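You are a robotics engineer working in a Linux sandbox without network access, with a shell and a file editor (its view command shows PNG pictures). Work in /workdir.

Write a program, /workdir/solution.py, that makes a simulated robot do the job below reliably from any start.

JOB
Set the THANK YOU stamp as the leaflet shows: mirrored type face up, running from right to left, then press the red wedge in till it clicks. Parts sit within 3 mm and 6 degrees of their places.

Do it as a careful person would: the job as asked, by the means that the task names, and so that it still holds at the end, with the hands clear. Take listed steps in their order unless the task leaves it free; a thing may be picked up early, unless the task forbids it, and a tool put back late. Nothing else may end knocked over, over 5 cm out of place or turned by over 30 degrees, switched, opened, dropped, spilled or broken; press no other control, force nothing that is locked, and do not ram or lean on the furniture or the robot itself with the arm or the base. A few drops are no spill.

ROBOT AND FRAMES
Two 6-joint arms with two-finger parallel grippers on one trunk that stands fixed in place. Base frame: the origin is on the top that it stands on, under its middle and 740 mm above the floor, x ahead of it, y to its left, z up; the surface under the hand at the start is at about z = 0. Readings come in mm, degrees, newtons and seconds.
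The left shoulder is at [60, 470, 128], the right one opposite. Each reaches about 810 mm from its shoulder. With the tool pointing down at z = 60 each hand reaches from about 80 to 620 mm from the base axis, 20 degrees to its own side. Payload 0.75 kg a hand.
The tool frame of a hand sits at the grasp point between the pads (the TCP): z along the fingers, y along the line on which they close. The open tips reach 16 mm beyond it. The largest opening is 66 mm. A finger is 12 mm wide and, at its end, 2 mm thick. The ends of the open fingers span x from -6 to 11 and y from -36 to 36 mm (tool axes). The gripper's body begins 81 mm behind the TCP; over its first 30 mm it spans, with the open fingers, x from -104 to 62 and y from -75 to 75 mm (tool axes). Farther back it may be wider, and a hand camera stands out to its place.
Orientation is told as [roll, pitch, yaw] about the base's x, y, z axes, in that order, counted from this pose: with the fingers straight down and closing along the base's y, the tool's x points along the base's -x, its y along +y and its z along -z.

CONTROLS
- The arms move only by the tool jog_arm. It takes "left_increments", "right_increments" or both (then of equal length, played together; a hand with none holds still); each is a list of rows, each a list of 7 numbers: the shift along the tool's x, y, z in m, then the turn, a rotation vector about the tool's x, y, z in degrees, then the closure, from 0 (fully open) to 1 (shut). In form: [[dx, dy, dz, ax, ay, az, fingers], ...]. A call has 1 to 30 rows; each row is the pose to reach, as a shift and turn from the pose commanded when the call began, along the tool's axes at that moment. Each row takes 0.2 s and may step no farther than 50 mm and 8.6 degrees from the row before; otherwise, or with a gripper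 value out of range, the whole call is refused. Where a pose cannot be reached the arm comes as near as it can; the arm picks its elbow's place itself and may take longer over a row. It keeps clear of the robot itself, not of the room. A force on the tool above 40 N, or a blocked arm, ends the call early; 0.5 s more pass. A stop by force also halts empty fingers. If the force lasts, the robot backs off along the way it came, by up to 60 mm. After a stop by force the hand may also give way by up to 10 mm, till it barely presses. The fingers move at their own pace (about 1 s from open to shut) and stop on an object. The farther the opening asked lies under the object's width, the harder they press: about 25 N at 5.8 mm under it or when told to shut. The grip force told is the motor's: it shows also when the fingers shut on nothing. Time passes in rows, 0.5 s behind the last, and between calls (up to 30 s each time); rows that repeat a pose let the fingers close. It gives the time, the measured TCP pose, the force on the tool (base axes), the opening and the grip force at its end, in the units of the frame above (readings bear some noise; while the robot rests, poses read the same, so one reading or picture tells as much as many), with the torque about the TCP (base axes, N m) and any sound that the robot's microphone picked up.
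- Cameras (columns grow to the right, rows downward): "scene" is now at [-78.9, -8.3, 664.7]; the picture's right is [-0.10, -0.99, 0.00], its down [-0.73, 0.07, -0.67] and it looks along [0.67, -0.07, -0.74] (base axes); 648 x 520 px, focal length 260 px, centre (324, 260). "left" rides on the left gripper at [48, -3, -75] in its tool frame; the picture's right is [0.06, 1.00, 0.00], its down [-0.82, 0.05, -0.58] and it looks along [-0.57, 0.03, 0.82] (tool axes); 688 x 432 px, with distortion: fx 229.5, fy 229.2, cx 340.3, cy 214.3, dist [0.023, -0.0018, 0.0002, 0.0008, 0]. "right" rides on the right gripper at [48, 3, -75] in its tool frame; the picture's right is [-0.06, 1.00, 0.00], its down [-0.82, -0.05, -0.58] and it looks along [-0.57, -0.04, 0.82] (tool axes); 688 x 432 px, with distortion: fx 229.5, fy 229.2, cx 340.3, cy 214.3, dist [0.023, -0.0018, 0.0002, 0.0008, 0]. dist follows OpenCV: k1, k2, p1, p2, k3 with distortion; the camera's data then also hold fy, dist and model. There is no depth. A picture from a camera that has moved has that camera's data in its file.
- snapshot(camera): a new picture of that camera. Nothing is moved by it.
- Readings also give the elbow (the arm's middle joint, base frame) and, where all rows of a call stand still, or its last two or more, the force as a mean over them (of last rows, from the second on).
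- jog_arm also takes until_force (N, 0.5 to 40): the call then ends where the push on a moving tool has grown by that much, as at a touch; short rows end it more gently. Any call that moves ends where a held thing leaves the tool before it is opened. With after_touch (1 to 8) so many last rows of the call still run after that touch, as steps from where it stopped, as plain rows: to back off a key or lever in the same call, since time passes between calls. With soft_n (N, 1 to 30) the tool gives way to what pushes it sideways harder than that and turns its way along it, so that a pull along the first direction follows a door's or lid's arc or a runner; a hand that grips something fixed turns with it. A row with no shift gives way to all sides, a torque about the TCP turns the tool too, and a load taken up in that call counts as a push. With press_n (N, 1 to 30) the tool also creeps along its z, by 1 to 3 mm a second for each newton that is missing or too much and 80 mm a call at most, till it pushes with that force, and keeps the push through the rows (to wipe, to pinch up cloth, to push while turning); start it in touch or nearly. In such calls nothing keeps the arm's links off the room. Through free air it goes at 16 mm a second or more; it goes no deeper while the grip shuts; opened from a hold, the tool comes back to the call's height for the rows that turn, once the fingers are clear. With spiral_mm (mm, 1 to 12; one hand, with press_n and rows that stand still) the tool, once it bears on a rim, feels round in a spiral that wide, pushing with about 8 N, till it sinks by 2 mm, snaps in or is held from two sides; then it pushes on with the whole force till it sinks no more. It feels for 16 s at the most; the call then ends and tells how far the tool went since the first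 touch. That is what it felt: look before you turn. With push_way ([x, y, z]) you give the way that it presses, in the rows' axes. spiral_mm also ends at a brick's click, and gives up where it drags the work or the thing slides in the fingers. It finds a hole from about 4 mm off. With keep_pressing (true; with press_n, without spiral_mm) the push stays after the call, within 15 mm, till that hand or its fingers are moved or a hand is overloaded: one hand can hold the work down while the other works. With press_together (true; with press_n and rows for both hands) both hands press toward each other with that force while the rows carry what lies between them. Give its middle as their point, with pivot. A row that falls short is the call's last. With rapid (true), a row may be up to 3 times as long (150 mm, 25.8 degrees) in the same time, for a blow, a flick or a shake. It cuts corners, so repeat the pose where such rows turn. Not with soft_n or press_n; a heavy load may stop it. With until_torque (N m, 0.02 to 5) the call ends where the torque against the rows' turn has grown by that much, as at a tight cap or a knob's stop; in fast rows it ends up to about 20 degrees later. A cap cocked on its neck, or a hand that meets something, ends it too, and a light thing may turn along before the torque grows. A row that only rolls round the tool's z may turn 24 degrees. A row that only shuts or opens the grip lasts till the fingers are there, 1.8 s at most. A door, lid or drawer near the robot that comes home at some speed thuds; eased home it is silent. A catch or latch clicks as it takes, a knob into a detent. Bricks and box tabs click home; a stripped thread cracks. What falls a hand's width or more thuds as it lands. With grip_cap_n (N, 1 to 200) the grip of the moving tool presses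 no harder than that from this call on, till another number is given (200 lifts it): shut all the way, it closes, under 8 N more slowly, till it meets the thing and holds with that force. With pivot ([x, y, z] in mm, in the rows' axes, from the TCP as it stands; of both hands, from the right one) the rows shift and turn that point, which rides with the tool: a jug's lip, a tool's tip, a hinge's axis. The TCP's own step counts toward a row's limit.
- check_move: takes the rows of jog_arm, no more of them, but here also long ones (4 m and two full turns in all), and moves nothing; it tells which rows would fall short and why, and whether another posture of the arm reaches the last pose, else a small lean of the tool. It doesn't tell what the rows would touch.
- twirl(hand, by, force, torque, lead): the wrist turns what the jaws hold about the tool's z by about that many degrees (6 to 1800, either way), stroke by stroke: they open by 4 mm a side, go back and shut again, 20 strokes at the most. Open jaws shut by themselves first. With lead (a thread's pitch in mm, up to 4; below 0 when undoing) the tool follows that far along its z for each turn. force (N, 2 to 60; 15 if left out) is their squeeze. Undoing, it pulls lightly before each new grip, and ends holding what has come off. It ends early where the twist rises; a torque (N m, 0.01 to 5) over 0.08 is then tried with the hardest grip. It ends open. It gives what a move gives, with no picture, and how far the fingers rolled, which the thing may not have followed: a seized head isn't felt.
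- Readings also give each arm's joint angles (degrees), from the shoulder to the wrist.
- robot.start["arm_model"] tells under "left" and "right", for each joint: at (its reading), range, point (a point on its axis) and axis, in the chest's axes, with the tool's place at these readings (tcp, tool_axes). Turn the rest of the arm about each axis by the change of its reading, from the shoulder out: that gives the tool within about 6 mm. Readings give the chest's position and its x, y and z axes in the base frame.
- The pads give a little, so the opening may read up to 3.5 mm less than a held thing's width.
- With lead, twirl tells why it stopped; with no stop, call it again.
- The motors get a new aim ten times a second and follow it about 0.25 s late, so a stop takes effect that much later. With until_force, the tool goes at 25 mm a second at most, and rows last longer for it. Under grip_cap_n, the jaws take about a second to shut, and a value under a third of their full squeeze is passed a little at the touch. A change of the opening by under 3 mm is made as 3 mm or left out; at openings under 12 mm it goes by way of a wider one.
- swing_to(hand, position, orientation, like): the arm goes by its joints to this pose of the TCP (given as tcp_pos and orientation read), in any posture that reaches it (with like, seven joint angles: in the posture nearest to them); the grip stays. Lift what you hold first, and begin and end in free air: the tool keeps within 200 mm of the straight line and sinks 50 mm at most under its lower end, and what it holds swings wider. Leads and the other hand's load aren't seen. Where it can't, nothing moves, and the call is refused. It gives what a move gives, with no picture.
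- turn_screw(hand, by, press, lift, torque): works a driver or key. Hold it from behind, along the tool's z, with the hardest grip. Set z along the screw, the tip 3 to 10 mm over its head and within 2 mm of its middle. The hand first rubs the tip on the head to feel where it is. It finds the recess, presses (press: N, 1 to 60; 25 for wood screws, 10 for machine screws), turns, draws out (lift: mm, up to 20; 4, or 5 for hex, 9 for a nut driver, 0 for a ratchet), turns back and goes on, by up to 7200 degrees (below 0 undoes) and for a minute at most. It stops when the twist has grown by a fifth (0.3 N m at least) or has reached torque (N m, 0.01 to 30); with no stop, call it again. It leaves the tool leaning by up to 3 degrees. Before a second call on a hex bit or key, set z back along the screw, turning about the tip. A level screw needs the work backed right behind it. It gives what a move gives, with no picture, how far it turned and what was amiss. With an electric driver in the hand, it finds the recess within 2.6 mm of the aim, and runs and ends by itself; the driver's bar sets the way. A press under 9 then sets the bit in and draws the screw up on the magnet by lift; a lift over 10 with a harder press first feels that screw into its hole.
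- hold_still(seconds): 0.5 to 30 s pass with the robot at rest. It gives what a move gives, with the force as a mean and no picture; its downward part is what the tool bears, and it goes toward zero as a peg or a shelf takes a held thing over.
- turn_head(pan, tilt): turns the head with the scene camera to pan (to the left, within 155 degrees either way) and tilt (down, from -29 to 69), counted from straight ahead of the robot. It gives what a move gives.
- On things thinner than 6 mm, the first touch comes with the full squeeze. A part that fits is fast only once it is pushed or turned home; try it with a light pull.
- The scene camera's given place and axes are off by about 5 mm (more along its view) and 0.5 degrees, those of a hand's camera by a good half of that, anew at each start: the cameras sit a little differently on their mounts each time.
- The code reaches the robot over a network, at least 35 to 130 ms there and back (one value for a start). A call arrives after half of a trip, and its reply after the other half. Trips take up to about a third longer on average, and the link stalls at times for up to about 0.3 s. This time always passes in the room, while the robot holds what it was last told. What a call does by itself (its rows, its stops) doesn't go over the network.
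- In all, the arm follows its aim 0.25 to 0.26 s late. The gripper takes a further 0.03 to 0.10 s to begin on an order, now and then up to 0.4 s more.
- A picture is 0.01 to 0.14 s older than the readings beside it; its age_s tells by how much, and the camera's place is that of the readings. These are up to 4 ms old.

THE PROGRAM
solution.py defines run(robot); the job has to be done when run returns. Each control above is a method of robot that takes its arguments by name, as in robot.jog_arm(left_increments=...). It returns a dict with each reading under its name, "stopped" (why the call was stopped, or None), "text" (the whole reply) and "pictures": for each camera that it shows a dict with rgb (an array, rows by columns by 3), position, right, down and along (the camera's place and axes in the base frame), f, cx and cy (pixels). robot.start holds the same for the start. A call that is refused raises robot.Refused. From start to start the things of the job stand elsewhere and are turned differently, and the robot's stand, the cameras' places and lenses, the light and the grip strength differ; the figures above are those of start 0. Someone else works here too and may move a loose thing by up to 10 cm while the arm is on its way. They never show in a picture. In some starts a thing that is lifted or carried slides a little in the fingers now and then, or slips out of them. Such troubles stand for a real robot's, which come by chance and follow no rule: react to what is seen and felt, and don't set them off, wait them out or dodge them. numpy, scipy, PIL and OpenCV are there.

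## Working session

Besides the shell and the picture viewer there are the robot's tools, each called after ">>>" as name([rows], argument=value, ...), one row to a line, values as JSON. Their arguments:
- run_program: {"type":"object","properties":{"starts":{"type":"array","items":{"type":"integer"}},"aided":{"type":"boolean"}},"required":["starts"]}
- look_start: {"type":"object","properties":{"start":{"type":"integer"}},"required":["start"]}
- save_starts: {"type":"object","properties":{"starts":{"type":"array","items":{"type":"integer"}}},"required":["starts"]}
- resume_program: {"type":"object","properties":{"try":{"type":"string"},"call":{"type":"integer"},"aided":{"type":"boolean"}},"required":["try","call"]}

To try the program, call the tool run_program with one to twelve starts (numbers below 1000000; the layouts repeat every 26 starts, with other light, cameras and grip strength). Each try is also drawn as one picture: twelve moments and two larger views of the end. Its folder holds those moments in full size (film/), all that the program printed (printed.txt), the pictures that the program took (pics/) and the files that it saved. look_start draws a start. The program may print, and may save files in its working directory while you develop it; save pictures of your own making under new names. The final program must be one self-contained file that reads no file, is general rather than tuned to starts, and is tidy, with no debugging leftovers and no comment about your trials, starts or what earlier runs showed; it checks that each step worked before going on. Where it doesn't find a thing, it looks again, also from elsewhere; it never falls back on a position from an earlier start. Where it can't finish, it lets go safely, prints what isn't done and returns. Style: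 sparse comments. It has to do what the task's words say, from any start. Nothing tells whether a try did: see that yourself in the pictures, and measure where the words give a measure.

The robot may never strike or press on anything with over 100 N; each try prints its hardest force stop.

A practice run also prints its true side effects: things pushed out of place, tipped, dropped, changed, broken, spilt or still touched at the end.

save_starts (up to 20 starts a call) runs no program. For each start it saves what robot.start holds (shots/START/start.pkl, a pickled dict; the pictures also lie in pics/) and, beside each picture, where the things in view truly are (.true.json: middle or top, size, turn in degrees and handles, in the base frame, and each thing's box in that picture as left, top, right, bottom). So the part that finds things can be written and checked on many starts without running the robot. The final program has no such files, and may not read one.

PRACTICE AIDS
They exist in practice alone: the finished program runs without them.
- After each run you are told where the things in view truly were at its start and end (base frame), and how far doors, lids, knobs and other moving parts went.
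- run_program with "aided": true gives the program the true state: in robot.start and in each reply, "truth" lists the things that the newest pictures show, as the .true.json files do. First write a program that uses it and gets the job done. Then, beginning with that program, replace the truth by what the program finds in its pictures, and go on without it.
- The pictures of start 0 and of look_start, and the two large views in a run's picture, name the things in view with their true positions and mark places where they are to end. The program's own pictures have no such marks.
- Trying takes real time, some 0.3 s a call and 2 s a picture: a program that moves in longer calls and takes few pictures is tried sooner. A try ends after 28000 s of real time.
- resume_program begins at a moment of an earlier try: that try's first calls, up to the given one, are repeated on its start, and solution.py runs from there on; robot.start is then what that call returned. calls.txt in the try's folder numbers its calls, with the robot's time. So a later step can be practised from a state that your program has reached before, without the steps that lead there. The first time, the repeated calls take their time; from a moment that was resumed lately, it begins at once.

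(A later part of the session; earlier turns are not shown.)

>>> run_program(starts=[164,165,166,167,168,169,170,171,172,173,174,175], aided=true)

```text
start 164: the program ran to its end; ended at 410 s after 269 calls; force stops 0; side effects: none; picture: runs/032_start164/film.png
truly, at the start (base frame, mm): letter t block middle [263.0, 337.0, 12.0], turned -48.0 degrees; letter h block middle [105.0, -249.0, 20.0], turned -101.0 degrees; letter a block middle [213.0, -319.0, 12.0], turned -104.0 degrees; letter n block middle [122.0, 186.0, 20.0], turned 87.0 degrees; letter k block middle [99.0, -139.0, 20.0], turned -74.0 degrees; heart block middle [159.0, 267.0, 20.0], turned 168.0 degrees; letter y block middle [192.0, 346.0, 12.0], turned -48.0 degrees; letter o block middle [297.0, 268.0, 12.0], turned 83.0 degrees; letter u block middle [165.0, -190.0, 20.0], turned 3.0 degrees; locking wedge middle [168.0, -265.0, 15.0], turned 135.0 degrees; leaflet middle [427.0, 15.0, 133.0], turned -80.0 degrees; letter l block middle [207.0, -206.0, 20.0], turned -87.0 degrees; stamp holder middle [152.0, 7.0, 19.0], turned -90.0 degrees; type board middle [167.0, 7.0, 8.0], turned -90.0 degrees; letter e block middle [127.0, 220.0, 20.0], turned -95.0 degrees
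truly, at the end (base frame, mm): letter t block middle [152.0, -77.0, 32.0], turned -90.0 degrees; letter h block middle [152.0, -59.0, 32.0], turned -90.0 degrees; letter a block middle [152.0, -40.0, 32.0], turned -90.0 degrees; letter n block middle [152.0, -22.0, 32.0], turned 90.0 degrees; letter k block middle [152.0, -4.0, 32.0], turned -90.0 degrees; heart block middle [152.0, 16.0, 32.0], turned -90.0 degrees; letter y block middle [152.0, 35.0, 32.0], turned -90.0 degrees; letter o block middle [152.0, 54.0, 32.0], turned 90.0 degrees; letter u block middle [152.0, 74.0, 32.0], turned -90.0 degrees; locking wedge middle [152.0, 92.0, 31.0], turned -90.0 degrees; letter l block middle [207.0, -206.0, 20.0], turned -87.0 degrees; letter e block middle [127.0, 220.0, 20.0], turned -95.0 degrees; leaflet middle [427.0, 15.0, 133.0], turned -80.0 degrees; stamp holder middle [152.0, 7.0, 19.0], turned -90.0 degrees
The type is set and the wedge has clicked in.
calls 269 sim 410 real 662 cpu 24 mishaps []

start 165: the program ran to its end; ended at 459 s after 299 calls; force stops 0; side effects: none; picture: runs/032_start165/film.png
truly, at the start (base frame, mm): letter t block middle [148.0, 277.0, 20.0], turned 161.0 degrees; letter h block middle [247.0, -319.0, 12.0], turned -170.0 degrees; letter a block middle [200.0, -139.0, 20.0], turned 104.0 degrees; letter n block middle [174.0, 167.0, 20.0], turned -77.0 degrees; letter k block middle [47.0, -160.0, 9.0], turned -152.0 degrees; heart block middle [289.0, 197.0, 12.0], turned 90.0 degrees; letter y block middle [209.0, 271.0, 20.0], turned 45.0 degrees; letter o block middle [185.0, 341.0, 12.0], turned 28.0 degrees; letter u block middle [88.0, -321.0, 12.0], turned -13.0 degrees; locking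 wedge middle [159.0, -221.0, 15.0], turned -95.0 degrees; leaflet middle [411.0, -50.0, 133.0], turned -89.0 degrees; letter l block middle [207.0, -206.0, 20.0], turned -87.0 degrees; stamp holder middle [152.0, 7.0, 19.0], turned -90.0 degrees; type board middle [167.0, 7.0, 8.0], turned -90.0 degrees; letter e block middle [127.0, 220.0, 20.0], turned -95.0 degrees
truly, at the end (base frame, mm): letter t block middle [153.0, -78.0, 32.0], turned -90.0 degrees; letter h block middle [152.0, -60.0, 32.0], turned -90.0 degrees; letter a block middle [153.0, -41.0, 32.0], turned -90.0 degrees; letter n block middle [153.0, -22.0, 32.0], turned -90.0 degrees; letter k block middle [152.0, -4.0, 32.0], turned -90.0 degrees; heart block middle [152.0, 16.0, 32.0], turned -90.0 degrees; letter y block middle [153.0, 35.0, 32.0], turned -90.0 degrees; letter o block middle [152.0, 54.0, 32.0], turned -90.0 degrees; letter u block middle [153.0, 74.0, 32.0], turned -90.0 degrees; locking wedge middle [152.0, 91.0, 31.0], turned 90.0 degrees; letter l block middle [207.0, -206.0, 20.0], turned -87.0 degrees; letter e block middle [127.0, 220.0, 20.0], turned -95.0 degrees; leaflet middle [411.0, -50.0, 133.0], turned -89.0 degrees; stamp holder middle [152.0, 7.0, 19.0], turned -90.0 degrees
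The type is set and the wedge has clicked in.
calls 299 sim 459 real 742 cpu 27 mishaps []

start 166: the program ran to its end; ended at 416 s after 279 calls; force stops 0; side effects: none; picture: runs/032_start166/film.png
truly, at the start (base frame, mm): letter t block middle [289.0, 209.0, 20.0], turned 27.0 degrees; letter h block middle [277.0, -157.0, 20.0], turned 72.0 degrees; letter a block middle [299.0, -315.0, 9.0], turned 102.0 degrees; letter n block middle [296.0, 355.0, 12.0], turned 168.0 degrees; letter k block middle [214.0, -154.0, 20.0], turned 173.0 degrees; heart block middle [242.0, 351.0, 12.0], turned -114.0 degrees; letter y block middle [209.0, 258.0, 20.0], turned 137.0 degrees; letter o block middle [327.0, 307.0, 12.0], turned 85.0 degrees; letter u block middle [168.0, -167.0, 20.0], turned -177.0 degrees; locking wedge middle [197.0, -220.0, 15.0], turned -73.0 degrees; leaflet middle [473.0, -95.0, 133.0], turned -97.0 degrees; letter l block middle [257.0, -206.0, 20.0], turned -87.0 degrees; stamp holder middle [202.0, 7.0, 19.0], turned -90.0 degrees; type board middle [217.0, 7.0, 8.0], turned -90.0 degrees; letter e block middle [177.0, 220.0, 20.0], turned -95.0 degrees
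truly, at the end (base frame, mm): letter t block middle [202.0, -78.0, 32.0], turned -90.0 degrees; letter h block middle [202.0, -60.0, 32.0], turned 90.0 degrees; letter a block middle [202.0, -41.0, 32.0], turned -90.0 degrees; letter n block middle [202.0, -22.0, 32.0], turned 90.0 degrees; letter k block middle [202.0, -4.0, 32.0], turned -90.0 degrees; heart block middle [202.0, 16.0, 32.0], turned -90.0 degrees; letter y block middle [202.0, 35.0, 32.0], turned -90.0 degrees; letter o block middle [202.0, 54.0, 32.0], turned 90.0 degrees; letter u block middle [202.0, 73.0, 32.0], turned -90.0 degrees; locking wedge middle [202.0, 91.0, 31.0], turned 90.0 degrees; letter e block middle [177.0, 220.0, 20.0], turned -95.0 degrees; letter l block middle [257.0, -206.0, 20.0], turned -87.0 degrees; leaflet middle [473.0, -95.0, 133.0], turned -97.0 degrees; stamp holder middle [202.0, 7.0, 19.0], turned -90.0 degrees; type board middle [217.0, 7.0, 8.0], turned -90.0 degrees
The type is set and the wedge has clicked in.
calls 279 sim 416 real 704 cpu 23 mishaps []

start 167: the program ran to its end; ended at 537 s after 328 calls; force stops 0; side effects: none; picture: runs/032_start167/film.png
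truly, at the start (base frame, mm): letter t block middle [388.0, 214.0, 12.0], turned 81.0 degrees; letter h block middle [291.0, -271.0, 12.0], turned -173.0 degrees; letter a block middle [251.0, -190.0, 20.0], turned 113.0 degrees; letter n block middle [264.0, 229.0, 20.0], turned -31.0 degrees; letter k block middle [201.0, -188.0, 20.0], turned -16.0 degrees; heart block middle [213.0, 386.0, 11.0], turned 88.0 degrees; letter y block middle [308.0, 394.0, 12.0], turned 59.0 degrees; letter o block middle [258.0, 400.0, 12.0], turned -156.0 degrees; letter u block middle [163.0, -272.0, 12.0], turned 33.0 degrees; locking wedge middle [112.0, -125.0, 7.0], turned 36.0 degrees; letter l block middle [307.0, -156.0, 20.0], turned -87.0 degrees; leaflet middle [522.0, 99.0, 133.0], turned -89.0 degrees; letter e block middle [227.0, 270.0, 20.0], turned -95.0 degrees; stamp holder middle [252.0, 57.0, 19.0], turned -90.0 degrees; type board middle [267.0, 57.0, 8.0], turned -90.0 degrees
truly, at the end (base frame, mm): letter t block middle [252.0, -28.0, 32.0], turned -90.0 degrees; letter h block middle [252.0, -10.0, 32.0], turned -90.0 degrees; letter a block middle [252.0, 9.0, 32.0], turned -90.0 degrees; letter n block middle [252.0, 28.0, 32.0], turned -90.0 degrees; letter k block middle [252.0, 46.0, 32.0], turned -90.0 degrees; heart block middle [252.0, 66.0, 32.0], turned -90.0 degrees; letter y block middle [252.0, 85.0, 32.0], turned -90.0 degrees; letter o block middle [252.0, 104.0, 32.0], turned 90.0 degrees; letter u block middle [252.0, 124.0, 32.0], turned -90.0 degrees; locking wedge middle [252.0, 141.0, 31.0], turned -90.0 degrees; letter e block middle [227.0, 270.0, 20.0], turned -95.0 degrees; letter l block middle [307.0, -156.0, 20.0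], turned -87.0 degrees; stamp holder middle [252.0, 57.0, 19.0], turned -90.0 degrees; type board middle [267.0, 57.0, 8.0], turned -90.0 degrees; leaflet middle [522.0, 99.0, 133.0], turned -89.0 degrees
The type is set and the wedge has clicked in.
calls 328 sim 537 real 866 cpu 31 mishaps []

start 168: the program ran to its end; ended at 445 s after 293 calls; force stops 0; side effects: none; picture: runs/032_start168/film.png
truly, at the start (base frame, mm): letter t block middle [443.0, 114.0, 12.0], turned 118.0 degrees; letter h block middle [298.0, -358.0, 12.0], turned -167.0 degrees; letter a block middle [251.0, -252.0, 20.0], turned -75.0 degrees; letter n block middle [386.0, 302.0, 12.0], turned 148.0 degrees; letter k block middle [197.0, -316.0, 12.0], turned -179.0 degrees; heart block middle [442.0, 233.0, 12.0], turned 75.0 degrees; letter y block middle [323.0, 300.0, 12.0], turned -77.0 degrees; letter o block middle [295.0, 221.0, 20.0], turned -32.0 degrees; letter u block middle [381.0, -372.0, 12.0], turned -39.0 degrees; locking wedge middle [313.0, -310.0, 15.0], turned -20.0 degrees; stamp holder middle [302.0, -43.0, 19.0], turned -90.0 degrees; type board middle [317.0, -43.0, 8.0], turned -90.0 degrees; letter e block middle [277.0, 170.0, 20.0], turned -95.0 degrees; letter l block middle [357.0, -256.0, 20.0], turned -87.0 degrees; leaflet middle [530.0, -154.0, 133.0], turned -91.0 degrees
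truly, at the end (base frame, mm): letter t block middle [302.0, -127.0, 32.0], turned -90.0 degrees; letter h block middle [303.0, -110.0, 32.0], turned -90.0 degrees; letter a block middle [303.0, -91.0, 32.0], turned -90.0 degrees; letter n block middle [303.0, -72.0, 32.0], turned 90.0 degrees; letter k block middle [303.0, -54.0, 32.0], turned -90.0 degrees; heart block middle [302.0, -34.0, 32.0], turned -90.0 degrees; letter y block middle [303.0, -15.0, 32.0], turned -90.0 degrees; letter o block middle [302.0, 4.0, 32.0], turned -90.0 degrees; letter u block middle [302.0, 24.0, 32.0], turned -90.0 degrees; locking wedge middle [302.0, 42.0, 31.0], turned -90.0 degrees; letter l block middle [357.0, -256.0, 20.0], turned -87.0 degrees; letter e block middle [277.0, 170.0, 20.0], turned -95.0 degrees; leaflet middle [530.0, -154.0, 133.0], turned -91.0 degrees; stamp holder middle [302.0, -43.0, 19.0], turned -90.0 degrees; type board middle [317.0, -43.0, 8.0], turned -90.0 degrees
The type is set and the wedge has clicked in.
calls 293 sim 445 real 738 cpu 26 mishaps []

start 169: the program ran to its end; ended at 472 s after 310 calls; force stops 0; side effects: none; picture: runs/032_start169/film.png
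truly, at the start (base frame, mm): letter t block middle [441.0, 306.0, 12.0], turned 146.0 degrees; letter h block middle [185.0, -292.0, 12.0], turned -81.0 degrees; letter a block middle [314.0, -321.0, 12.0], turned -172.0 degrees; letter n block middle [270.0, 352.0, 12.0], turned 11.0 degrees; letter k block middle [382.0, -259.0, 20.0], turned 126.0 degrees; heart block middle [329.0, 177.0, 20.0], turned 25.0 degrees; letter y block middle [439.0, 199.0, 12.0], turned 5.0 degrees; letter o block middle [315.0, 357.0, 12.0], turned 58.0 degrees; letter u block middle [210.0, -201.0, 12.0], turned -11.0 degrees; locking wedge middle [303.0, -211.0, 15.0], turned -63.0 degrees; stamp holder middle [302.0, 7.0, 19.0], turned -90.0 degrees; letter e block middle [277.0, 220.0, 20.0], turned -95.0 degrees; type board middle [317.0, 7.0, 8.0], turned -90.0 degrees; letter l block middle [357.0, -206.0, 20.0], turned -87.0 degrees; leaflet middle [578.0, -88.0, 133.0], turned -92.0 degrees
truly, at the end (base frame, mm): letter t block middle [302.0, -77.0, 32.0], turned -90.0 degrees; letter h block middle [302.0, -59.0, 32.0], turned -90.0 degrees; letter a block middle [302.0, -40.0, 32.0], turned -90.0 degrees; letter n block middle [302.0, -22.0, 32.0], turned 90.0 degrees; letter k block middle [301.0, -4.0, 32.0], turned -90.0 degrees; heart block middle [302.0, 16.0, 32.0], turned -90.0 degrees; letter y block middle [302.0, 35.0, 32.0], turned -90.0 degrees; letter o block middle [302.0, 54.0, 32.0], turned 90.0 degrees; letter u block middle [302.0, 74.0, 32.0], turned -90.0 degrees; locking wedge middle [302.0, 92.0, 31.0], turned -90.0 degrees; letter e block middle [277.0, 220.0, 20.0], turned -95.0 degrees; letter l block middle [357.0, -206.0, 20.0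], turned -87.0 degrees; stamp holder middle [302.0, 7.0, 19.0], turned -90.0 degrees
The type is set and the wedge has clicked in.
calls 310 sim 472 real 745 cpu 27 mishaps []

start 170: the program ran to its end; ended at 563 s after 339 calls; force stops 0; side effects: none; picture: runs/032_start170/film.png
truly, at the start (base frame, mm): letter t block middle [195.0, 180.0, 8.0], turned 17.0 degrees; letter h block middle [350.0, -322.0, 12.0], turned 92.0 degrees; letter a block middle [269.0, -321.0, 12.0], turned -60.0 degrees; letter n block middle [443.0, 292.0, 12.0], turned 141.0 degrees; letter k block middle [278.0, -247.0, 20.0], turned 31.0 degrees; heart block middle [447.0, 175.0, 12.0], turned 19.0 degrees; letter y block middle [267.0, 180.0, 20.0], turned -15.0 degrees; letter o block middle [444.0, 225.0, 12.0], turned 108.0 degrees; letter u block middle [403.0, -308.0, 12.0], turned 65.0 degrees; locking wedge middle [278.0, -172.0, 15.0], turned 22.0 degrees; stamp holder middle [302.0, 7.0, 19.0], turned -90.0 degrees; type board middle [317.0, 7.0, 8.0], turned -90.0 degrees; letter l block middle [357.0, -206.0, 20.0], turned -87.0 degrees; letter e block middle [277.0, 220.0, 20.0], turned -95.0 degrees; leaflet middle [580.0, -56.0, 133.0], turned -91.0 degrees
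truly, at the end (base frame, mm): letter t block middle [303.0, -78.0, 32.0], turned -90.0 degrees; letter h block middle [302.0, -60.0, 32.0], turned 90.0 degrees; letter a block middle [303.0, -41.0, 32.0], turned -90.0 degrees; letter n block middle [303.0, -22.0, 32.0], turned 90.0 degrees; letter k block middle [302.0, -4.0, 32.0], turned -90.0 degrees; heart block middle [303.0, 15.0, 32.0], turned -90.0 degrees; letter y block middle [303.0, 35.0, 32.0], turned -90.0 degrees; letter o block middle [303.0, 53.0, 32.0], turned 90.0 degrees; letter u block middle [303.0, 73.0, 32.0], turned -90.0 degrees; locking wedge middle [303.0, 91.0, 31.0], turned -90.0 degrees; letter e block middle [277.0, 220.0, 20.0], turned -95.0 degrees; letter l block middle [357.0, -206.0, 20.0], turned -87.0 degrees; stamp holder middle [303.0, 6.0, 19.0], turned -90.0 degrees
The type is set and the wedge has clicked in.
calls 339 sim 563 real 866 cpu 38 mishaps ['197 travel there is no free way', '198 travel there is no free way']

start 171: the program ran to its end; ended at 405 s after 267 calls; force stops 0; side effects: none; picture: runs/032_start171/film.png
truly, at the start (base frame, mm): letter t block middle [379.0, 204.0, 12.0], turned -17.0 degrees; letter h block middle [231.0, -196.0, 20.0], turned 54.0 degrees; letter a block middle [275.0, -372.0, 12.0], turned 131.0 degrees; letter n block middle [378.0, 253.0, 16.0], turned -80.0 degrees; letter k block middle [255.0, -301.0, 20.0], turned 14.0 degrees; heart block middle [389.0, 155.0, 12.0], turned 82.0 degrees; letter y block middle [240.0, 306.0, 12.0], turned -144.0 degrees; letter o block middle [367.0, 302.0, 12.0], turned -141.0 degrees; letter u block middle [263.0, -258.0, 20.0], turned 140.0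 degrees; locking wedge middle [202.0, -287.0, 15.0], turned 150.0 degrees; stamp holder middle [252.0, -43.0, 19.0], turned -90.0 degrees; type board middle [267.0, -43.0, 8.0], turned -90.0 degrees; letter l block middle [307.0, -256.0, 20.0], turned -87.0 degrees; letter e block middle [227.0, 170.0, 20.0], turned -95.0 degrees; leaflet middle [504.0, -147.0, 133.0], turned -97.0 degrees
truly, at the end (base frame, mm): letter t block middle [252.0, -128.0, 32.0], turned -90.0 degrees; letter h block middle [253.0, -110.0, 32.0], turned 90.0 degrees; letter a block middle [253.0, -91.0, 32.0], turned -90.0 degrees; letter n block middle [253.0, -72.0, 32.0], turned -90.0 degrees; letter k block middle [252.0, -54.0, 32.0], turned -90.0 degrees; heart block middle [252.0, -35.0, 32.0], turned -90.0 degrees; letter y block middle [253.0, -15.0, 32.0], turned -90.0 degrees; letter o block middle [253.0, 3.0, 32.0], turned -90.0 degrees; letter u block middle [253.0, 23.0, 32.0], turned -90.0 degrees; locking wedge middle [253.0, 41.0, 31.0], turned -90.0 degrees; letter l block middle [307.0, -256.0, 20.0], turned -87.0 degrees; letter e block middle [227.0, 170.0, 20.0], turned -95.0 degrees; leaflet middle [504.0, -147.0, 133.0], turned -97.0 degrees; stamp holder middle [253.0, -44.0, 19.0], turned -90.0 degrees; type board middle [267.0, -43.0, 8.0], turned -90.0 degrees
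The type is set and the wedge has clicked in.
calls 267 sim 405 real 682 cpu 23 mishaps []

start 172: the program ran to its end; ended at 646 s after 369 calls; force stops 0; side effects: none; picture: runs/032_start172/film.png
truly, at the start (base frame, mm): letter t block middle [304.0, 298.0, 20.0], turned 176.0 degrees; letter h block middle [218.0, -147.0, 20.0], turned -130.0 degrees; letter a block middle [244.0, -222.0, 20.0], turned -107.0 degrees; letter n block middle [296.0, 207.0, 20.0], turned 157.0 degrees; letter k block middle [267.0, -155.0, 20.0], turned -53.0 degrees; heart block middle [212.0, 394.0, 12.0], turned 119.0 degrees; letter y block middle [256.0, 398.0, 12.0], turned -82.0 degrees; letter o block middle [388.0, 291.0, 12.0], turned -56.0 degrees; letter u block middle [329.0, -282.0, 9.0], turned -139.0 degrees; locking wedge middle [181.0, -270.0, 7.0], turned 76.0 degrees; letter l block middle [307.0, -156.0, 20.0], turned -87.0 degrees; stamp holder middle [252.0, 57.0, 19.0], turned -90.0 degrees; type board middle [267.0, 57.0, 8.0], turned -90.0 degrees; letter e block middle [227.0, 270.0, 20.0], turned -95.0 degrees; leaflet middle [513.0, 29.0, 133.0], turned -86.0 degrees
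truly, at the end (base frame, mm): letter t block middle [253.0, -28.0, 32.0], turned -90.0 degrees; letter h block middle [252.0, -10.0, 32.0], turned -90.0 degrees; letter a block middle [252.0, 9.0, 32.0], turned -90.0 degrees; letter n block middle [252.0, 28.0, 32.0], turned 90.0 degrees; letter k block middle [252.0, 46.0, 32.0], turned -90.0 degrees; heart block middle [252.0, 66.0, 32.0], turned -90.0 degrees; letter y block middle [252.0, 85.0, 32.0], turned -90.0 degrees; letter o block middle [252.0, 104.0, 32.0], turned -90.0 degrees; letter u block middle [252.0, 124.0, 32.0], turned -90.0 degrees; locking wedge middle [252.0, 141.0, 31.0], turned 89.0 degrees; letter e block middle [227.0, 270.0, 20.0], turned -95.0 degrees; letter l block middle [307.0, -156.0, 20.0], turned -87.0 degrees; stamp holder middle [252.0, 57.0, 19.0], turned -90.0 degrees; type board middle [267.0, 57.0, 8.0], turned -90.0 degrees
The type is set and the wedge has clicked in.
calls 369 sim 646 real 1005 cpu 64 mishaps []

start 173: the program ran to its end; ended at 527 s after 318 calls; force stops 0; side effects: none; picture: runs/032_start173/film.png
truly, at the start (base frame, mm): letter t block middle [346.0, 184.0, 12.0], turned 30.0 degrees; letter h block middle [147.0, -373.0, 12.0], turned -179.0 degrees; letter a block middle [108.0, -281.0, 16.0], turned -134.0 degrees; letter n block middle [311.0, 271.0, 16.0], turned -15.0 degrees; letter k block middle [247.0, -372.0, 12.0], turned -152.0 degrees; heart block middle [195.0, 134.0, 20.0], turned -101.0 degrees; letter y block middle [232.0, 305.0, 12.0], turned -147.0 degrees; letter o block middle [219.0, 219.0, 20.0], turned -164.0 degrees; letter u block middle [232.0, -220.0, 20.0], turned -42.0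 degrees; locking wedge middle [109.0, -214.0, 7.0], turned -90.0 degrees; leaflet middle [455.0, -91.0, 133.0], turned -84.0 degrees; stamp holder middle [202.0, -43.0, 19.0], turned -90.0 degrees; type board middle [217.0, -43.0, 8.0], turned -90.0 degrees; letter e block middle [177.0, 170.0, 20.0], turned -95.0 degrees; letter l block middle [257.0, -256.0, 20.0], turned -87.0 degrees
truly, at the end (base frame, mm): letter t block middle [202.0, -128.0, 32.0], turned -90.0 degrees; letter h block middle [203.0, -110.0, 32.0], turned -90.0 degrees; letter a block middle [202.0, -91.0, 32.0], turned -90.0 degrees; letter n block middle [203.0, -72.0, 32.0], turned -90.0 degrees; letter k block middle [202.0, -54.0, 32.0], turned -90.0 degrees; heart block middle [202.0, -34.0, 32.0], turned -90.0 degrees; letter y block middle [203.0, -15.0, 32.0], turned -90.0 degrees; letter o block middle [202.0, 4.0, 32.0], turned -90.0 degrees; letter u block middle [202.0, 23.0, 32.0], turned -90.0 degrees; locking wedge middle [202.0, 41.0, 31.0], turned -90.0 degrees; letter l block middle [257.0, -256.0, 20.0], turned -87.0 degrees; letter e block middle [177.0, 170.0, 20.0], turned -95.0 degrees; leaflet middle [455.0, -91.0, 133.0], turned -84.0 degrees; stamp holder middle [202.0, -43.0, 19.0], turned -90.0 degrees; type board middle [217.0, -43.0, 8.0], turned -90.0 degrees
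The type is set and the wedge has clicked in.
calls 318 sim 527 real 821 cpu 44 mishaps []

start 174: the program ran to its end; ended at 900 s after 464 calls; force stops 0; side effects: none; picture: runs/032_start174/film.png
truly, at the start (base frame, mm): letter t block middle [148.0, 292.0, 12.0], turned 173.0 degrees; letter h block middle [57.0, -232.0, 12.0], turned 75.0 degrees; letter a block middle [220.0, -379.0, 9.0], turned 34.0 degrees; letter n block middle [176.0, 211.0, 20.0], turned -163.0 degrees; letter k block middle [127.0, -208.0, 20.0], turned -94.0 degrees; heart block middle [293.0, 304.0, 12.0], turned 105.0 degrees; letter y block middle [173.0, 123.0, 20.0], turned 151.0 degrees; letter o block middle [292.0, 217.0, 12.0], turned 93.0 degrees; letter u block middle [200.0, -306.0, 20.0], turned -140.0 degrees; locking wedge middle [116.0, -272.0, 15.0], turned 88.0 degrees; leaflet middle [403.0, -42.0, 133.0], turned -92.0 degrees; stamp holder middle [152.0, -43.0, 19.0], turned -90.0 degrees; type board middle [167.0, -43.0, 8.0], turned -90.0 degrees; letter e block middle [127.0, 170.0, 20.0], turned -95.0 degrees; letter l block middle [207.0, -256.0, 20.0], turned -87.0 degrees
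truly, at the end (base frame, mm): letter t block middle [152.0, -128.0, 32.0], turned -90.0 degrees; letter h block middle [152.0, -110.0, 32.0], turned 90.0 degrees; letter a block middle [152.0, -91.0, 32.0], turned -90.0 degrees; letter n block middle [152.0, -73.0, 32.0], turned -90.0 degrees; letter k block middle [152.0, -54.0, 32.0], turned -90.0 degrees; heart block middle [152.0, -35.0, 32.0], turned -90.0 degrees; letter y block middle [152.0, -15.0, 32.0], turned -90.0 degrees; letter o block middle [152.0, 3.0, 32.0], turned 90.0 degrees; letter u block middle [152.0, 23.0, 32.0], turned -90.0 degrees; locking wedge middle [152.0, 41.0, 31.0], turned -90.0 degrees; letter l block middle [207.0, -256.0, 20.0], turned -87.0 degrees; letter e block middle [127.0, 170.0, 20.0], turned -95.0 degrees; leaflet middle [403.0, -42.0, 133.0], turned -92.0 degrees; stamp holder middle [152.0, -44.0, 19.0], turned -90.0 degrees; type board middle [167.0, -43.0, 8.0], turned -90.0 degrees
The type is set and the wedge has clicked in.
calls 464 sim 900 real 1380 cpu 116 mishaps ["321 set_in_row the part or the holder doesn't s"]

start 175: the program ran to its end; ended at 530 s after 334 calls; force stops 0; side effects: none; picture: runs/032_start175/film.png
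truly, at the start (base frame, mm): letter t block middle [211.0, 210.0, 20.0], turned 1.0 degrees; letter h block middle [190.0, -204.0, 20.0], turned 76.0 degrees; letter a block middle [227.0, -258.0, 20.0], turned -67.0 degrees; letter n block middle [196.0, 271.0, 20.0], turned -135.0 degrees; letter k block middle [214.0, -308.0, 16.0], turned -38.0 degrees; heart block middle [280.0, 356.0, 12.0], turned -132.0 degrees; letter y block middle [185.0, 336.0, 12.0], turned 147.0 degrees; letter o block middle [231.0, 354.0, 12.0], turned -169.0 degrees; letter u block middle [108.0, -273.0, 12.0], turned 82.0 degrees; locking wedge middle [226.0, -163.0, 15.0], turned -118.0 degrees; leaflet middle [464.0, 27.0, 133.0], turned -87.0 degrees; stamp holder middle [202.0, 7.0, 19.0], turned -90.0 degrees; type board middle [217.0, 7.0, 8.0], turned -90.0 degrees; letter l block middle [257.0, -206.0, 20.0], turned -87.0 degrees; letter e block middle [177.0, 220.0, 20.0], turned -95.0 degrees
truly, at the end (base frame, mm): letter t block middle [203.0, -78.0, 32.0], turned -90.0 degrees; letter h block middle [203.0, -60.0, 32.0], turned 90.0 degrees; letter a block middle [203.0, -41.0, 32.0], turned -90.0 degrees; letter n block middle [203.0, -23.0, 32.0], turned -90.0 degrees; letter k block middle [203.0, -4.0, 32.0], turned -90.0 degrees; heart block middle [203.0, 15.0, 32.0], turned -90.0 degrees; letter y block middle [203.0, 35.0, 32.0], turned -90.0 degrees; letter o block middle [203.0, 53.0, 32.0], turned 90.0 degrees; letter u block middle [202.0, 73.0, 32.0], turned -90.0 degrees; locking wedge middle [203.0, 91.0, 31.0], turned -90.0 degrees; letter e block middle [177.0, 220.0, 20.0], turned -95.0 degrees; letter l block middle [257.0, -206.0, 20.0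], turned -87.0 degrees; stamp holder middle [203.0, 6.0, 19.0], turned -90.0 degrees; type board middle [217.0, 7.0, 8.0], turned -90.0 degrees
The type is set and the wedge has clicked in.
calls 334 sim 530 real 836 cpu 34 mishaps []
```

```bash
cd /workdir; ls; cat build.sh; wc -l src/*.py; ls -d runs/* 2>/dev/null | tail -5; ls | head -50
```

```text
build.sh
dev
pics
runs
shots
solution.py
src
start0
#!/bin/bash
# usage: build.sh [final | extra.py]
cd /workdir
if [ "$1" = final ]; then cat src/*.py > solution.py; else cat src/*.py dev/tail.py $1 > solution.py; fi
python -c "exec(open('solution.py').read(), {'__name__':'x'})" && wc -l solution.py
  111 src/a_geom.py
  167 src/b_view.py
   39 src/c_finger.py
  111 src/d_board.py
  118 src/e_kin.py
  151 src/f_shape.py
  236 src/g_find.py
  242 src/h_arm.py
  174 src/i_plan.py
  507 src/j_job.py
 1856 total
runs/032_start171
runs/032_start172
runs/032_start173
runs/032_start174
runs/032_start175
build.sh
dev
pics
runs
shots
solution.py
src
start0
```

```bash
cd /workdir; cat dev/nv.sh; W=200 dev/nv.sh 032_start174 0 470 'MISHAP|survey|examine|afresh' | head -60
```

```text
#!/bin/bash
# nv.sh run from to [pattern]
grep -v "joints allow" runs/$1/notes.txt | awk -v a=${2:-0} -v b=${3:-9999} '$1>=a && $1<=b' | grep -E "${4:-.}" | sed -E 's/ -> None//; s/ +/ /g; s/\[ /[/g; s/ \]/]/g; s/^ ?([0-9]+ [0-9.]+) find_again <[^>]*> /\1 again /; s/^ ?([0-9]+ [0-9.]+) take .* -> /\1 took /; s/rot \[[^]]*\]//' | cut -c1-${W:-200}
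 4 3.8 > survey T
 11 17.1 examine [23. 251. 20.5] -> <N [24. 254. 20.5] yaw16 tilt0 flat m0.94 q0.61 n1 | err [0. 0. 0.] yaw-163 tilt0> (0.8s)
 11 17.1 examine [-24.2 211.3 20.5] -> <E [-24.9 213.3 20.5] yaw-96 tilt0 flat m0.94 q0.58 n1 | err [0.1 0.3 0.] yaw-95 tilt0> 
 13 19.4 examine [20.5 164.1 20.5] -> <Y [21.2 166.5 20.5] yaw151 tilt0 flat m0.96 q0.67 n1 | err [0.2 0.5 0.] yaw151 tilt0> 
 15 22.3 examine [132.2 256.2 12.5] -> <O [140.1 260.4 12.5] yaw93 tilt0 flat m0.96 q0.50 n1 | err [0.1 0.4 -0.] yaw93 tilt0> 
 15 22.3 examine [137.2 344.2 12.5] -> <heart [141.7 346.9 12.5] yaw105 tilt0 flat m0.97 q0.43 n1 | err [0.7 -0.1 -0.] yaw105 tilt0> 
 17 26.0 examine [-6.1 326.6 12.5] -> <T [-4.2 335.1 12.5] yaw173 tilt0 flat m0.97 q0.48 n1 | err [-0.2 0.1 -0.] yaw173 tilt0> 
 24 40.2 examine [-26.7 -163.5 20.5] -> <K [-25. -165.2 20.5] yaw-94 tilt0 flat m0.97 q0.82 n1 | err [0. -0.2 0.] yaw-94 tilt0> (0.9s)
 29 49.6 examine [-36.6 -228.1 20.5] -> <wedge [-35.6 -229. 15.] yaw22 tilt90 flat m0.00 q0.67 n2 | err [0.4 -0. 0.] yaw88 tilt90> (1.6s)
 29 49.6 examine [-91.6 -188.8 12.5] -> <H [-95. -189.2 12.5] yaw74 tilt0 flat m0.96 q0.64 n1 | err [0. -0.2 0.] yaw75 tilt0> 
 31 53.8 examine [50.3 -213.2 20.5] -> <L [55.2 -213.2 20.5] yaw-87 tilt0 flat m0.95 q0.80 n1 | err [0.2 -0.2 0.] yaw-87 tilt0> 
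 31 53.8 examine [45.3 -262.8 20.5] -> <U [48. -263.4 20.5] yaw-139 tilt0 flat m0.95 q0.67 n1 | err [0. -0.4 0.] yaw-140 tilt0> 
 38 70.5 examine [66.8 -334.6 12.5] -> <unread block [67.7 -336.2 8.8] yaw67 tilt90 flat m0.00 q0.57 n3> (2.9s)
 59 105.5 > survey H
 83 138.6 > survey A
119 203.3 examine [65.6 -88.4 21.9] -> <A [66. -86.4 20.5] yaw-90 tilt0 flat m0.96 q0.67 n1 | err [0. -0.4 -0.] yaw-90 tilt0> 
138 227.6 > survey N
159 258.0 > survey K
163 266.9 > survey K
167 273.6 examine [57.7 -175.9 20.5] -> <K [60.9 -173.9 20.5] yaw-96 tilt0 flat m0.96 q0.81 n1 | err [0.9 -0.9 0.] yaw-95 tilt0> 
184 295.5 > survey heart
206 333.8 > survey Y
235 380.2 > survey O
256 409.6 > survey U
278 439.7 > survey wedge
321 516.4 MISHAP set_in_row the part or the holder doesn't show
330 525.3 > survey wedge
361 585.7 examine [0.1 83.7 31.6] (12.1s)
361 585.7 > survey wedge
374 632.0 examine [10.5 94.6 20.5] (7.6s)
381 651.6 examine [10.5 94.6 20.5] -> <wedge [-1.4 84.5 30.3] yaw-86 tilt89 m0.00 q0.43 n3 | err [-1.4 -0.5 -2.2] yaw-90 tilt0> (3.3s)
384 675.9 > survey wedge
397 716.2 examine [10.5 94.6 20.5] (7.7s)
407 749.9 examine [10.5 94.6 20.5] (13.0s)
417 793.1 examine [10.5 94.6 20.5] (12.9s)
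422 810.5 examine [192.5 -229. 12.5] (1.2s)
426 820.6 examine [0. -84. 57.] (1.2s)
428 823.3 examine [0. -63. 57.] (0.8s)
434 840.9 examine [0. -42. 57.] (1.8s)
436 843.6 examine [0. -21. 57.] (0.8s)
438 846.3 examine [0. 0. 57.] 
445 867.4 examine [0. 21. 33.] (2.3s)
447 871.3 examine [0. 42. 57.] 
449 874.0 examine [0. 63. 57.] -> <wedge [-0.1 84.7 31.7] yaw-90 tilt1 m0.00 q0.57 n2 | err [-0.1 -0.3 -0.8] yaw-90 tilt0> (1.4s)
```

```bash
cd /workdir; W=220 dev/nv.sh 032_start174 278 470 | head -120; cat runs/032_start174/printed.txt | tail; ls runs/032_start174
```

```text
278 439.7 again view[-7. 31. 168.] -> <U [0.1 69.6 32.5] yaw-90 tilt0 flat m0.96 q0.60 n1 | err [0.1 -0.4 0.] yaw-90 tilt0> 
278 439.7 > survey wedge
280 444.1 plan [-35.6 -229. 15.] az22 lean90 False -> <right ('wedge', 'right', 0, 8) cost38.7 open36 aside [-54. -90. 15.] az0 lean90> (1.5s)
280 444.1 > take <wedge [-35.6 -229. 15.] yaw22 tilt90 flat m0.00 q0.67 n2 | err [0.4 -1. 0.] yaw88 tilt90> <right ('wedge', 'right', 0, 8) cost38.7 open36 aside [-54. -90. 15.] az0 lean90> 131
281 450.0 travel [-35.4 -224.6 74.5] az-93 lean0 36.0 miss [-0.7 2.2 2.5]  F[-0.6, 0.7, 3.7] 
282 450.0 again view[-44. -267. 151.] -> <wedge [-35.7 -229. 15.] yaw-142 tilt90 flat m0.00 q0.59 n3 | err [0.3 -1. 0.] yaw88 tilt90> 
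283 450.0 reaches -> True 
285 452.7 lower [-35.5 -224.5 46.5] az-93 lean0 1.2 miss [0.9 0.6 -0.]  F[0.7, -0.1, 3.6] 
286 454.1 go [-35.5 -224.5 29.5] az-93 lean0 8 miss [0.4 -0.2 0.3]  F[0.9, 0.4, 3.9] 
287 455.1 grip 0 22.8 
287 455.1 took True 
287 455.1 > set_aside right [-54. -90. 15.] az0 lean90
288 460.0 travel [-49.7 -90. 49.8] az180 lean0 miss [1.8 0.7 -0.3]  F[0.4, 1.5, 2.8] 
289 460.0 see_load True [-1.2 0. -0.6 -0.2 2.4 -0.1] err [0. -0.4 0.3]
290 461.4 lower [-51.5 -90. 36.2] az180 lean2 3 miss [0.5 -0.2 -0.4]  F[0.3, 1.0, 2.9] 
291 462.8 go [-51.5 -90. 28.] az180 lean2 5 miss [0.2 -0.6 1.6]  F[1.1, -0.4, 7.7] 
292 463.8 grip 30.8 30.8 
293 465.2 go [-51.7 -91.1 69.2] az-180 lean3 miss [-1.6 -0.5 -0.3]  F[0.2, 0.0, -4.5] 
294 465.2 again view[-100. -85. 141.] -> <wedge [-54.1 -90.9 15.] yaw12 tilt90 flat m0.00 q0.62 n1 | err [-0.1 -0.9 0.] yaw0 tilt90> 
294 465.2 plan [-54.1 -90.9 15.] az12 lean90 False -> <right ('wedge', 'right', 0, 37) cost15.2 open36 aside [66. 0. 18.5] az-90 lean0> 
294 465.2 > take <wedge [-54.1 -90.9 15.] yaw12 tilt90 flat m0.00 q0.62 n1 | err [-0.1 -0.9 0.] yaw0 tilt90> <right ('wedge', 'right', 0, 37) cost15.2 open36 aside [66. 0. 18.5] az-90 lean0> 131
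296 475.1 travel [-96.7 -91.3 58.5] az1 lean40 36.0 miss [0.3 -0.2 1.]  F[-1.1, 1.6, 2.9] 
297 475.1 again view[-109. -98. 145.] -> <wedge [-54.1 -91. 15.] yaw13 tilt90 flat m0.00 q0.65 n2 | err [-0.1 -1. 0.] yaw0 tilt90> 
298 475.1 reaches -> True 
301 479.4 lower [-78.8 -91.2 37.] az0 lean40 1.2 miss [0.1 -0.5 -1.]  F[-1.5, 1.6, 1.8] 
302 480.8 go [-67.8 -91.1 24.] az0 lean40 8 miss [-0.9 -0.3 0.2]  F[-1.4, 1.9, 2.3] 
303 482.0 grip 0 22.8 
303 482.0 took True 
303 482.0 > set_aside right [66. 0. 18.5] az-90 lean0
305 491.6 travel [66. -9.2 53.1] az-90 lean50 miss [-1.9 -0.2 -1.7]  F[0.0, 1.3, 3.2] 
306 491.6 see_load False [0. 0. 0. 0. 0. 0.] err [0.2 -0.3 2.8]
307 492.9 lower [66. -9.2 40.1] az-90 lean50 3 miss [-0.4 0.2 0.2]  F[-0.4, -0.2, 2.6] 
308 494.3 go [66. -9.2 31.9] az-90 lean50 5 miss [-0. 1.8 3.9]  F[-0.1, 0.1, 6.1] 
309 495.4 grip 30.8 30.8 
310 496.8 go [65.6 -8.9 74.] az-90 lean50 miss [-1.6 2. 2.3]  F[0.0, 1.0, -4.4] 
311 496.8 again view[58. -92. 90.] -> <wedge [65.9 1.2 18.5] yaw-90 tilt0 flat m0.00 q0.51 n1 | err [-0.1 -0.8 -0.] yaw-90 tilt0> 
311 496.8 plan [65.9 1.2 18.5] az-90 lean0 False -> <left ('wedge', 'left', 0, 31) cost2.1 open36 FINAL [0. 84.7 30.5] az-90 lean0> 
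311 496.8 > take <wedge [65.9 1.2 18.5] yaw-90 tilt0 flat m0.00 q0.51 n1 | err [-0.1 -0.8 -0.] yaw-90 tilt0> <left ('wedge', 'left', 0, 31) cost2.1 open36 FINAL [0. 84.7 30.5] az-90 lean0> 131
313 508.3 travel [65.9 11.7 80.9] az90 lean12 36.0 miss [-1.9 -0.6 -0.]  F[0.1, -1.1, 4.1] 
314 508.3 again view[62. 76. 150.] -> <wedge [65.9 1.8 18.4] yaw-90 tilt0 flat m0.00 q0.52 n2 | err [-0.1 -0.2 -0.1] yaw-90 tilt0> 
315 508.3 reaches -> True 
317 511.0 lower [65.9 6.4 53.5] az90 lean12 1.2 miss [-0.1 -0.6 0.8]  F[-1.0, 8.3, 0.1] 
318 512.4 go [65.9 2.9 36.8] az90 lean12 8 miss [0.6 1. -1.5]  F[-0.6, 0.9, 3.5] 
319 513.4 grip 0 22.8 
319 513.4 took True 
319 513.4 > set_in_row left [0. 84.7 30.5] az-90 lean0
320 516.4 travel [-0. 87.6 80.4] az90 lean12 miss [-0.4 0.5 -0.6]  F[1.0, 1.3, 2.2] 
321 516.4 see_load False [0. 0. 0. 0. 0. 0.] err [-0.6 -0. -0.7]
321 516.4 MISHAP set_in_row the part or the holder doesn't show
321 516.4 > recover
323 517.8 see_load False [0. 0. 0. 0. 0. 0.] err [0.1 0.2 -0.6]
323 517.8 > set_aside left [66. 45. 18.5] az-90 lean0
324 520.3 travel [66. 47.1 55.4] az90 lean12 miss [0.5 2.2 -0.4]  F[0.4, -0.8, 3.2] 
325 520.3 see_load False [0. 0. 0. 0. 0. 0.] err [-0.2 0.5 -0.4]
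326 521.7 lower [66. 47.1 42.4] az90 lean12 3 miss [-0.6 1.6 -2.1]  F[-0.1, 2.7, 2.2] 
327 522.9 go [66. 47.1 34.2] az90 lean12 5 miss [-0.4 -2.7 0.8]  F[0.1, -0.3, 6.6] 
328 523.9 grip 30.8 30.8 
329 525.3 go [65.2 45. 75.6] az90 lean12 miss [1.1 -2.6 0.6]  F[0.5, -0.4, -4.5] 
330 525.3 again view[64. 108. 145.] -> <wedge [65.5 42.4 18.5] yaw-90 tilt0 flat m0.00 q0.67 n1 | err [-0.5 0.4 0.] yaw-90 tilt0> 
330 525.3 > survey wedge
332 530.0 plan [65.5 42.4 18.5] az-90 lean0 False -> <left ('wedge', 'left', 0, 31) cost2.1 open36 FINAL [0. 84.7 30.5] az-90 lean0> 
332 530.0 > take <wedge [65.5 42.4 18.5] yaw-90 tilt0 flat m0.00 q0.67 n1 | err [-0.5 0.4 0.] yaw-90 tilt0> <left ('wedge', 'left', 0, 31) cost2.1 open36 FINAL [0. 84.7 30.5] az-90 lean0> 131
333 534.9 travel [65.6 52.9 80.9] az90 lean12 36.0 miss [-0.4 -2.5 -1.1]  F[1.9, -1.6, 3.4] 
334 534.9 again view[64. 116. 148.] -> <wedge [65.5 42.4 18.5] yaw-90 tilt0 flat m0.00 q0.65 n2 | err [-0.5 0.4 0.] yaw-90 tilt0> 
335 534.9 reaches -> True 
338 539.4 lower [65.6 47.1 53.5] az90 lean12 1.2 miss [-1. -0.1 -2.3]  F[-0.3, 1.0, 1.6] 
339 540.9 go [65.5 43.5 36.9] az90 lean12 8 miss [0.6 0.3 1.1]  F[-2.1, 6.2, 0.5] 
340 541.9 grip 0 22.8 
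340 541.9 took True 
340 541.9 > set_in_row left [0. 84.7 30.5] az-90 lean0
341 544.7 travel [-0. 87. 82.9] az90 lean12 miss [1.2 -1. 0.9]  F[-0.2, 0.0, 3.9] 
342 544.7 see_load True [0.7 0.2 0.3 -0. -1.5 -0.2] err [0.2 -0.1 -0.1]
343 546.0 lower [-0.2 85.8 78.5] az90 lean11 1.5 miss [-0.5 -0.2 0.6]  F[-1.1, 5.7, -1.2] 
344 546.0 see_load True [0. -0. -0.1 -0. 0. 0.] err [-0.3 -0.8 -0.9]
347 550.6 lower [-0.2 85.8 74.4] az90 lean11 0.8 miss [0.3 0.4 0.7]  F[0.7, -1.1, 1.6] 
348 552.4 go [-0.2 85.8 50.4] az90 lean11 6 miss [0.1 -1.8 1.1]  F[-0.2, -0.6, 5.7] 
349 553.6 grip 30.8 30.8 
350 555.0 go [-0.3 84.8 91.5] az90 lean11 miss [-0.2 -1.9 0.4]  F[0.3, -1.3, -5.1] 
351 555.0 again view[-2. 146. 162.] -> <wedge [-0. 83.4 32.1] yaw-90 tilt2 m0.00 q0.52 n1 | err [-0. -1.6 -0.4] yaw-90 tilt0> 
352 557.2 travel [2.5 73.2 131.7] az90 lean0 66.0 miss [0.2 -0.3 -1.2]  F[0.3, -1.7, 3.0] 
353 557.2 look_at [0.1 83.7 31.6] None -> view[0. 122. 211.] 
355 565.9 travel [5.8 47. 80.4] az-90 lean25 66.0 miss [-1.3 -0.2 -0.2]  F[1.6, 0.3, 2.5] 
356 565.9 look_at [0.1 83.7 31.6] -> view[-1. -24. 129.] 
357 571.4 travel [34.7 70.3 80.4] az-30 lean25 66.0 miss [0.9 0.2 -1.2]  F[0.6, 0.4, 2.8] 
358 571.4 look_at [0.1 83.7 31.6] -> view[94. 30. 128.] 
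360 585.7 travel [-14.9 114.3 80.4] az120 lean25 66.0 miss [-0.5 -1.1 -0.3]  F[0.2, -0.7, 2.8] 
361 585.7 look_at [0.1 83.7 31.6] -> view[-57. 180. 133.] 
361 585.7 examine [0.1 83.7 31.6] (12.1s)
361 585.7 > survey wedge
364 600.4 travel [20.9 91.4 120.6] az150 lean0 66.0 miss [0.3 -0.1 -0.3]  F[0.0, -1.5, 3.0] 
365 600.4 look_at [10.5 94.6 20.5] None -> view[-22. 114. 201.] 
366 606.9 travel [56.9 92.2 80.4] az0 lean25 66.0 miss [0.2 -0.7 0.5]  F[0.1, -0.2, 3.2] 
367 606.9 look_at [10.5 94.6 20.5] -> view[135. 94. 134.] 
370 619.2 travel [16.2 45.5 80.4] az-90 lean25 66.0 miss [0.5 -0.3 1.]  F[-0.4, 2.3, 2.9] 
371 619.2 look_at [10.5 94.6 20.5] -> view[11. -26. 130.] 
373 632.0 travel [12.9 141. 80.4] az90 lean25 66.0 miss [-2.3 0.9 -0.6]  F[-0.8, 1.1, 3.7] 
374 632.0 look_at [10.5 94.6 20.5] -> view[8. 220. 133.] 
374 632.0 examine [10.5 94.6 20.5] (7.6s)
375 636.0 travel [7.3 84.3 120.6] az60 lean0 66.0 miss [1.8 0. 0.5]  F[0.5, -1.6, 2.5] 
376 636.0 look_at [10.5 94.6 20.5] None -> view[32. 128. 202.] 
378 645.0 travel [-9.1 49.2 80.4] az-120 lean25 66.0 miss [-1.2 -0.3 -1.2]  F[-0.2, -0.2, 3.7] 
379 645.0 look_at [10.5 94.6 20.5] -> view[-51. -10. 128.] 
380 651.6 travel [55.9 75. 80.4] az-30 lean25 66.0 miss [0.2 -1. -1.7]  F[1.2, 1.8, 3.2] 
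381 651.6 look_at [10.5 94.6 20.5] -> view[115. 34. 127.] 
381 651.6 examine [10.5 94.6 20.5] -> <wedge [-1.4 84.5 30.3] yaw-86 tilt89 m0.00 q0.43 n3 | err [-1.4 -0.5 -2.2] yaw-90 tilt0> (3.3s)
381 651.6 plan [-1.4 84.5 30.3] az-86 lean89 False (1.3s)
381 651.6 plan [-1.4 84.5 30.3] az-86 lean89 True -> <left ('wedge', 'left', 0, 168, 0.75, 3) cost75.0 open33 aside [66. 45. 20.] az-90 lean90> (11.9s)
381 651.6 > take <wedge [-1.4 84.5 30.3] yaw-86 tilt89 m0.00 q0.43 n3 | err [-1.4 -0.5 -2.2] yaw-90 tilt0> <left ('wedge', 'left', 0, 168, 0.75, 3) cost75.0 open33 aside [66. 45. 20.] az-90 lean90> 122
383 675.9 travel [-0.4 86.6 92.9] az94 lean2 33.0 miss [-2.9 -0.8 0.1]  F[0.2, -1.0, 2.6] 
384 675.9 again view[-7. 136. 173.] 
384 675.9 took False 
384 675.9 > survey wedge
387 685.0 travel [20.9 91.4 120.6] az150 lean0 66.0 miss [3.8 1.6 1.2]  F[1.0, -0.3, 2.6] 
388 685.0 look_at [10.5 94.6 20.5] None -> view[-19. 115. 202.] 
389 691.6 travel [56.9 92.2 80.4] az0 lean25 66.0 miss [-1. 0.2 -1.8]  F[1.4, -0.7, 3.4] 
390 691.6 look_at [10.5 94.6 20.5] -> view[134. 95. 131.] 
393 704.0 travel [16.2 45.5 80.4] az-90 lean25 66.0 miss [-2.1 -0.1 1.7]  F[0.0, 0.5, 2.5] 
394 704.0 look_at [10.5 94.6 20.5] -> view[9. -26. 131.] 
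396 716.2 travel [12.9 141. 80.4] az90 lean25 66.0 miss [-0.4 -1.6 -0.3]  F[0.5, -0.4, 3.6] 
397 716.2 look_at [10.5 94.6 20.5] -> view[10. 218. 133.] 
The type is set and the wedge has clicked in.
calls 464 sim 900 real 1380 cpu 116 mishaps ["321 set_in_row the part or the holder doesn't s"]
calls.txt
film
film.png
log.pkl
notes.txt
pics
printed.txt
solution.py
```

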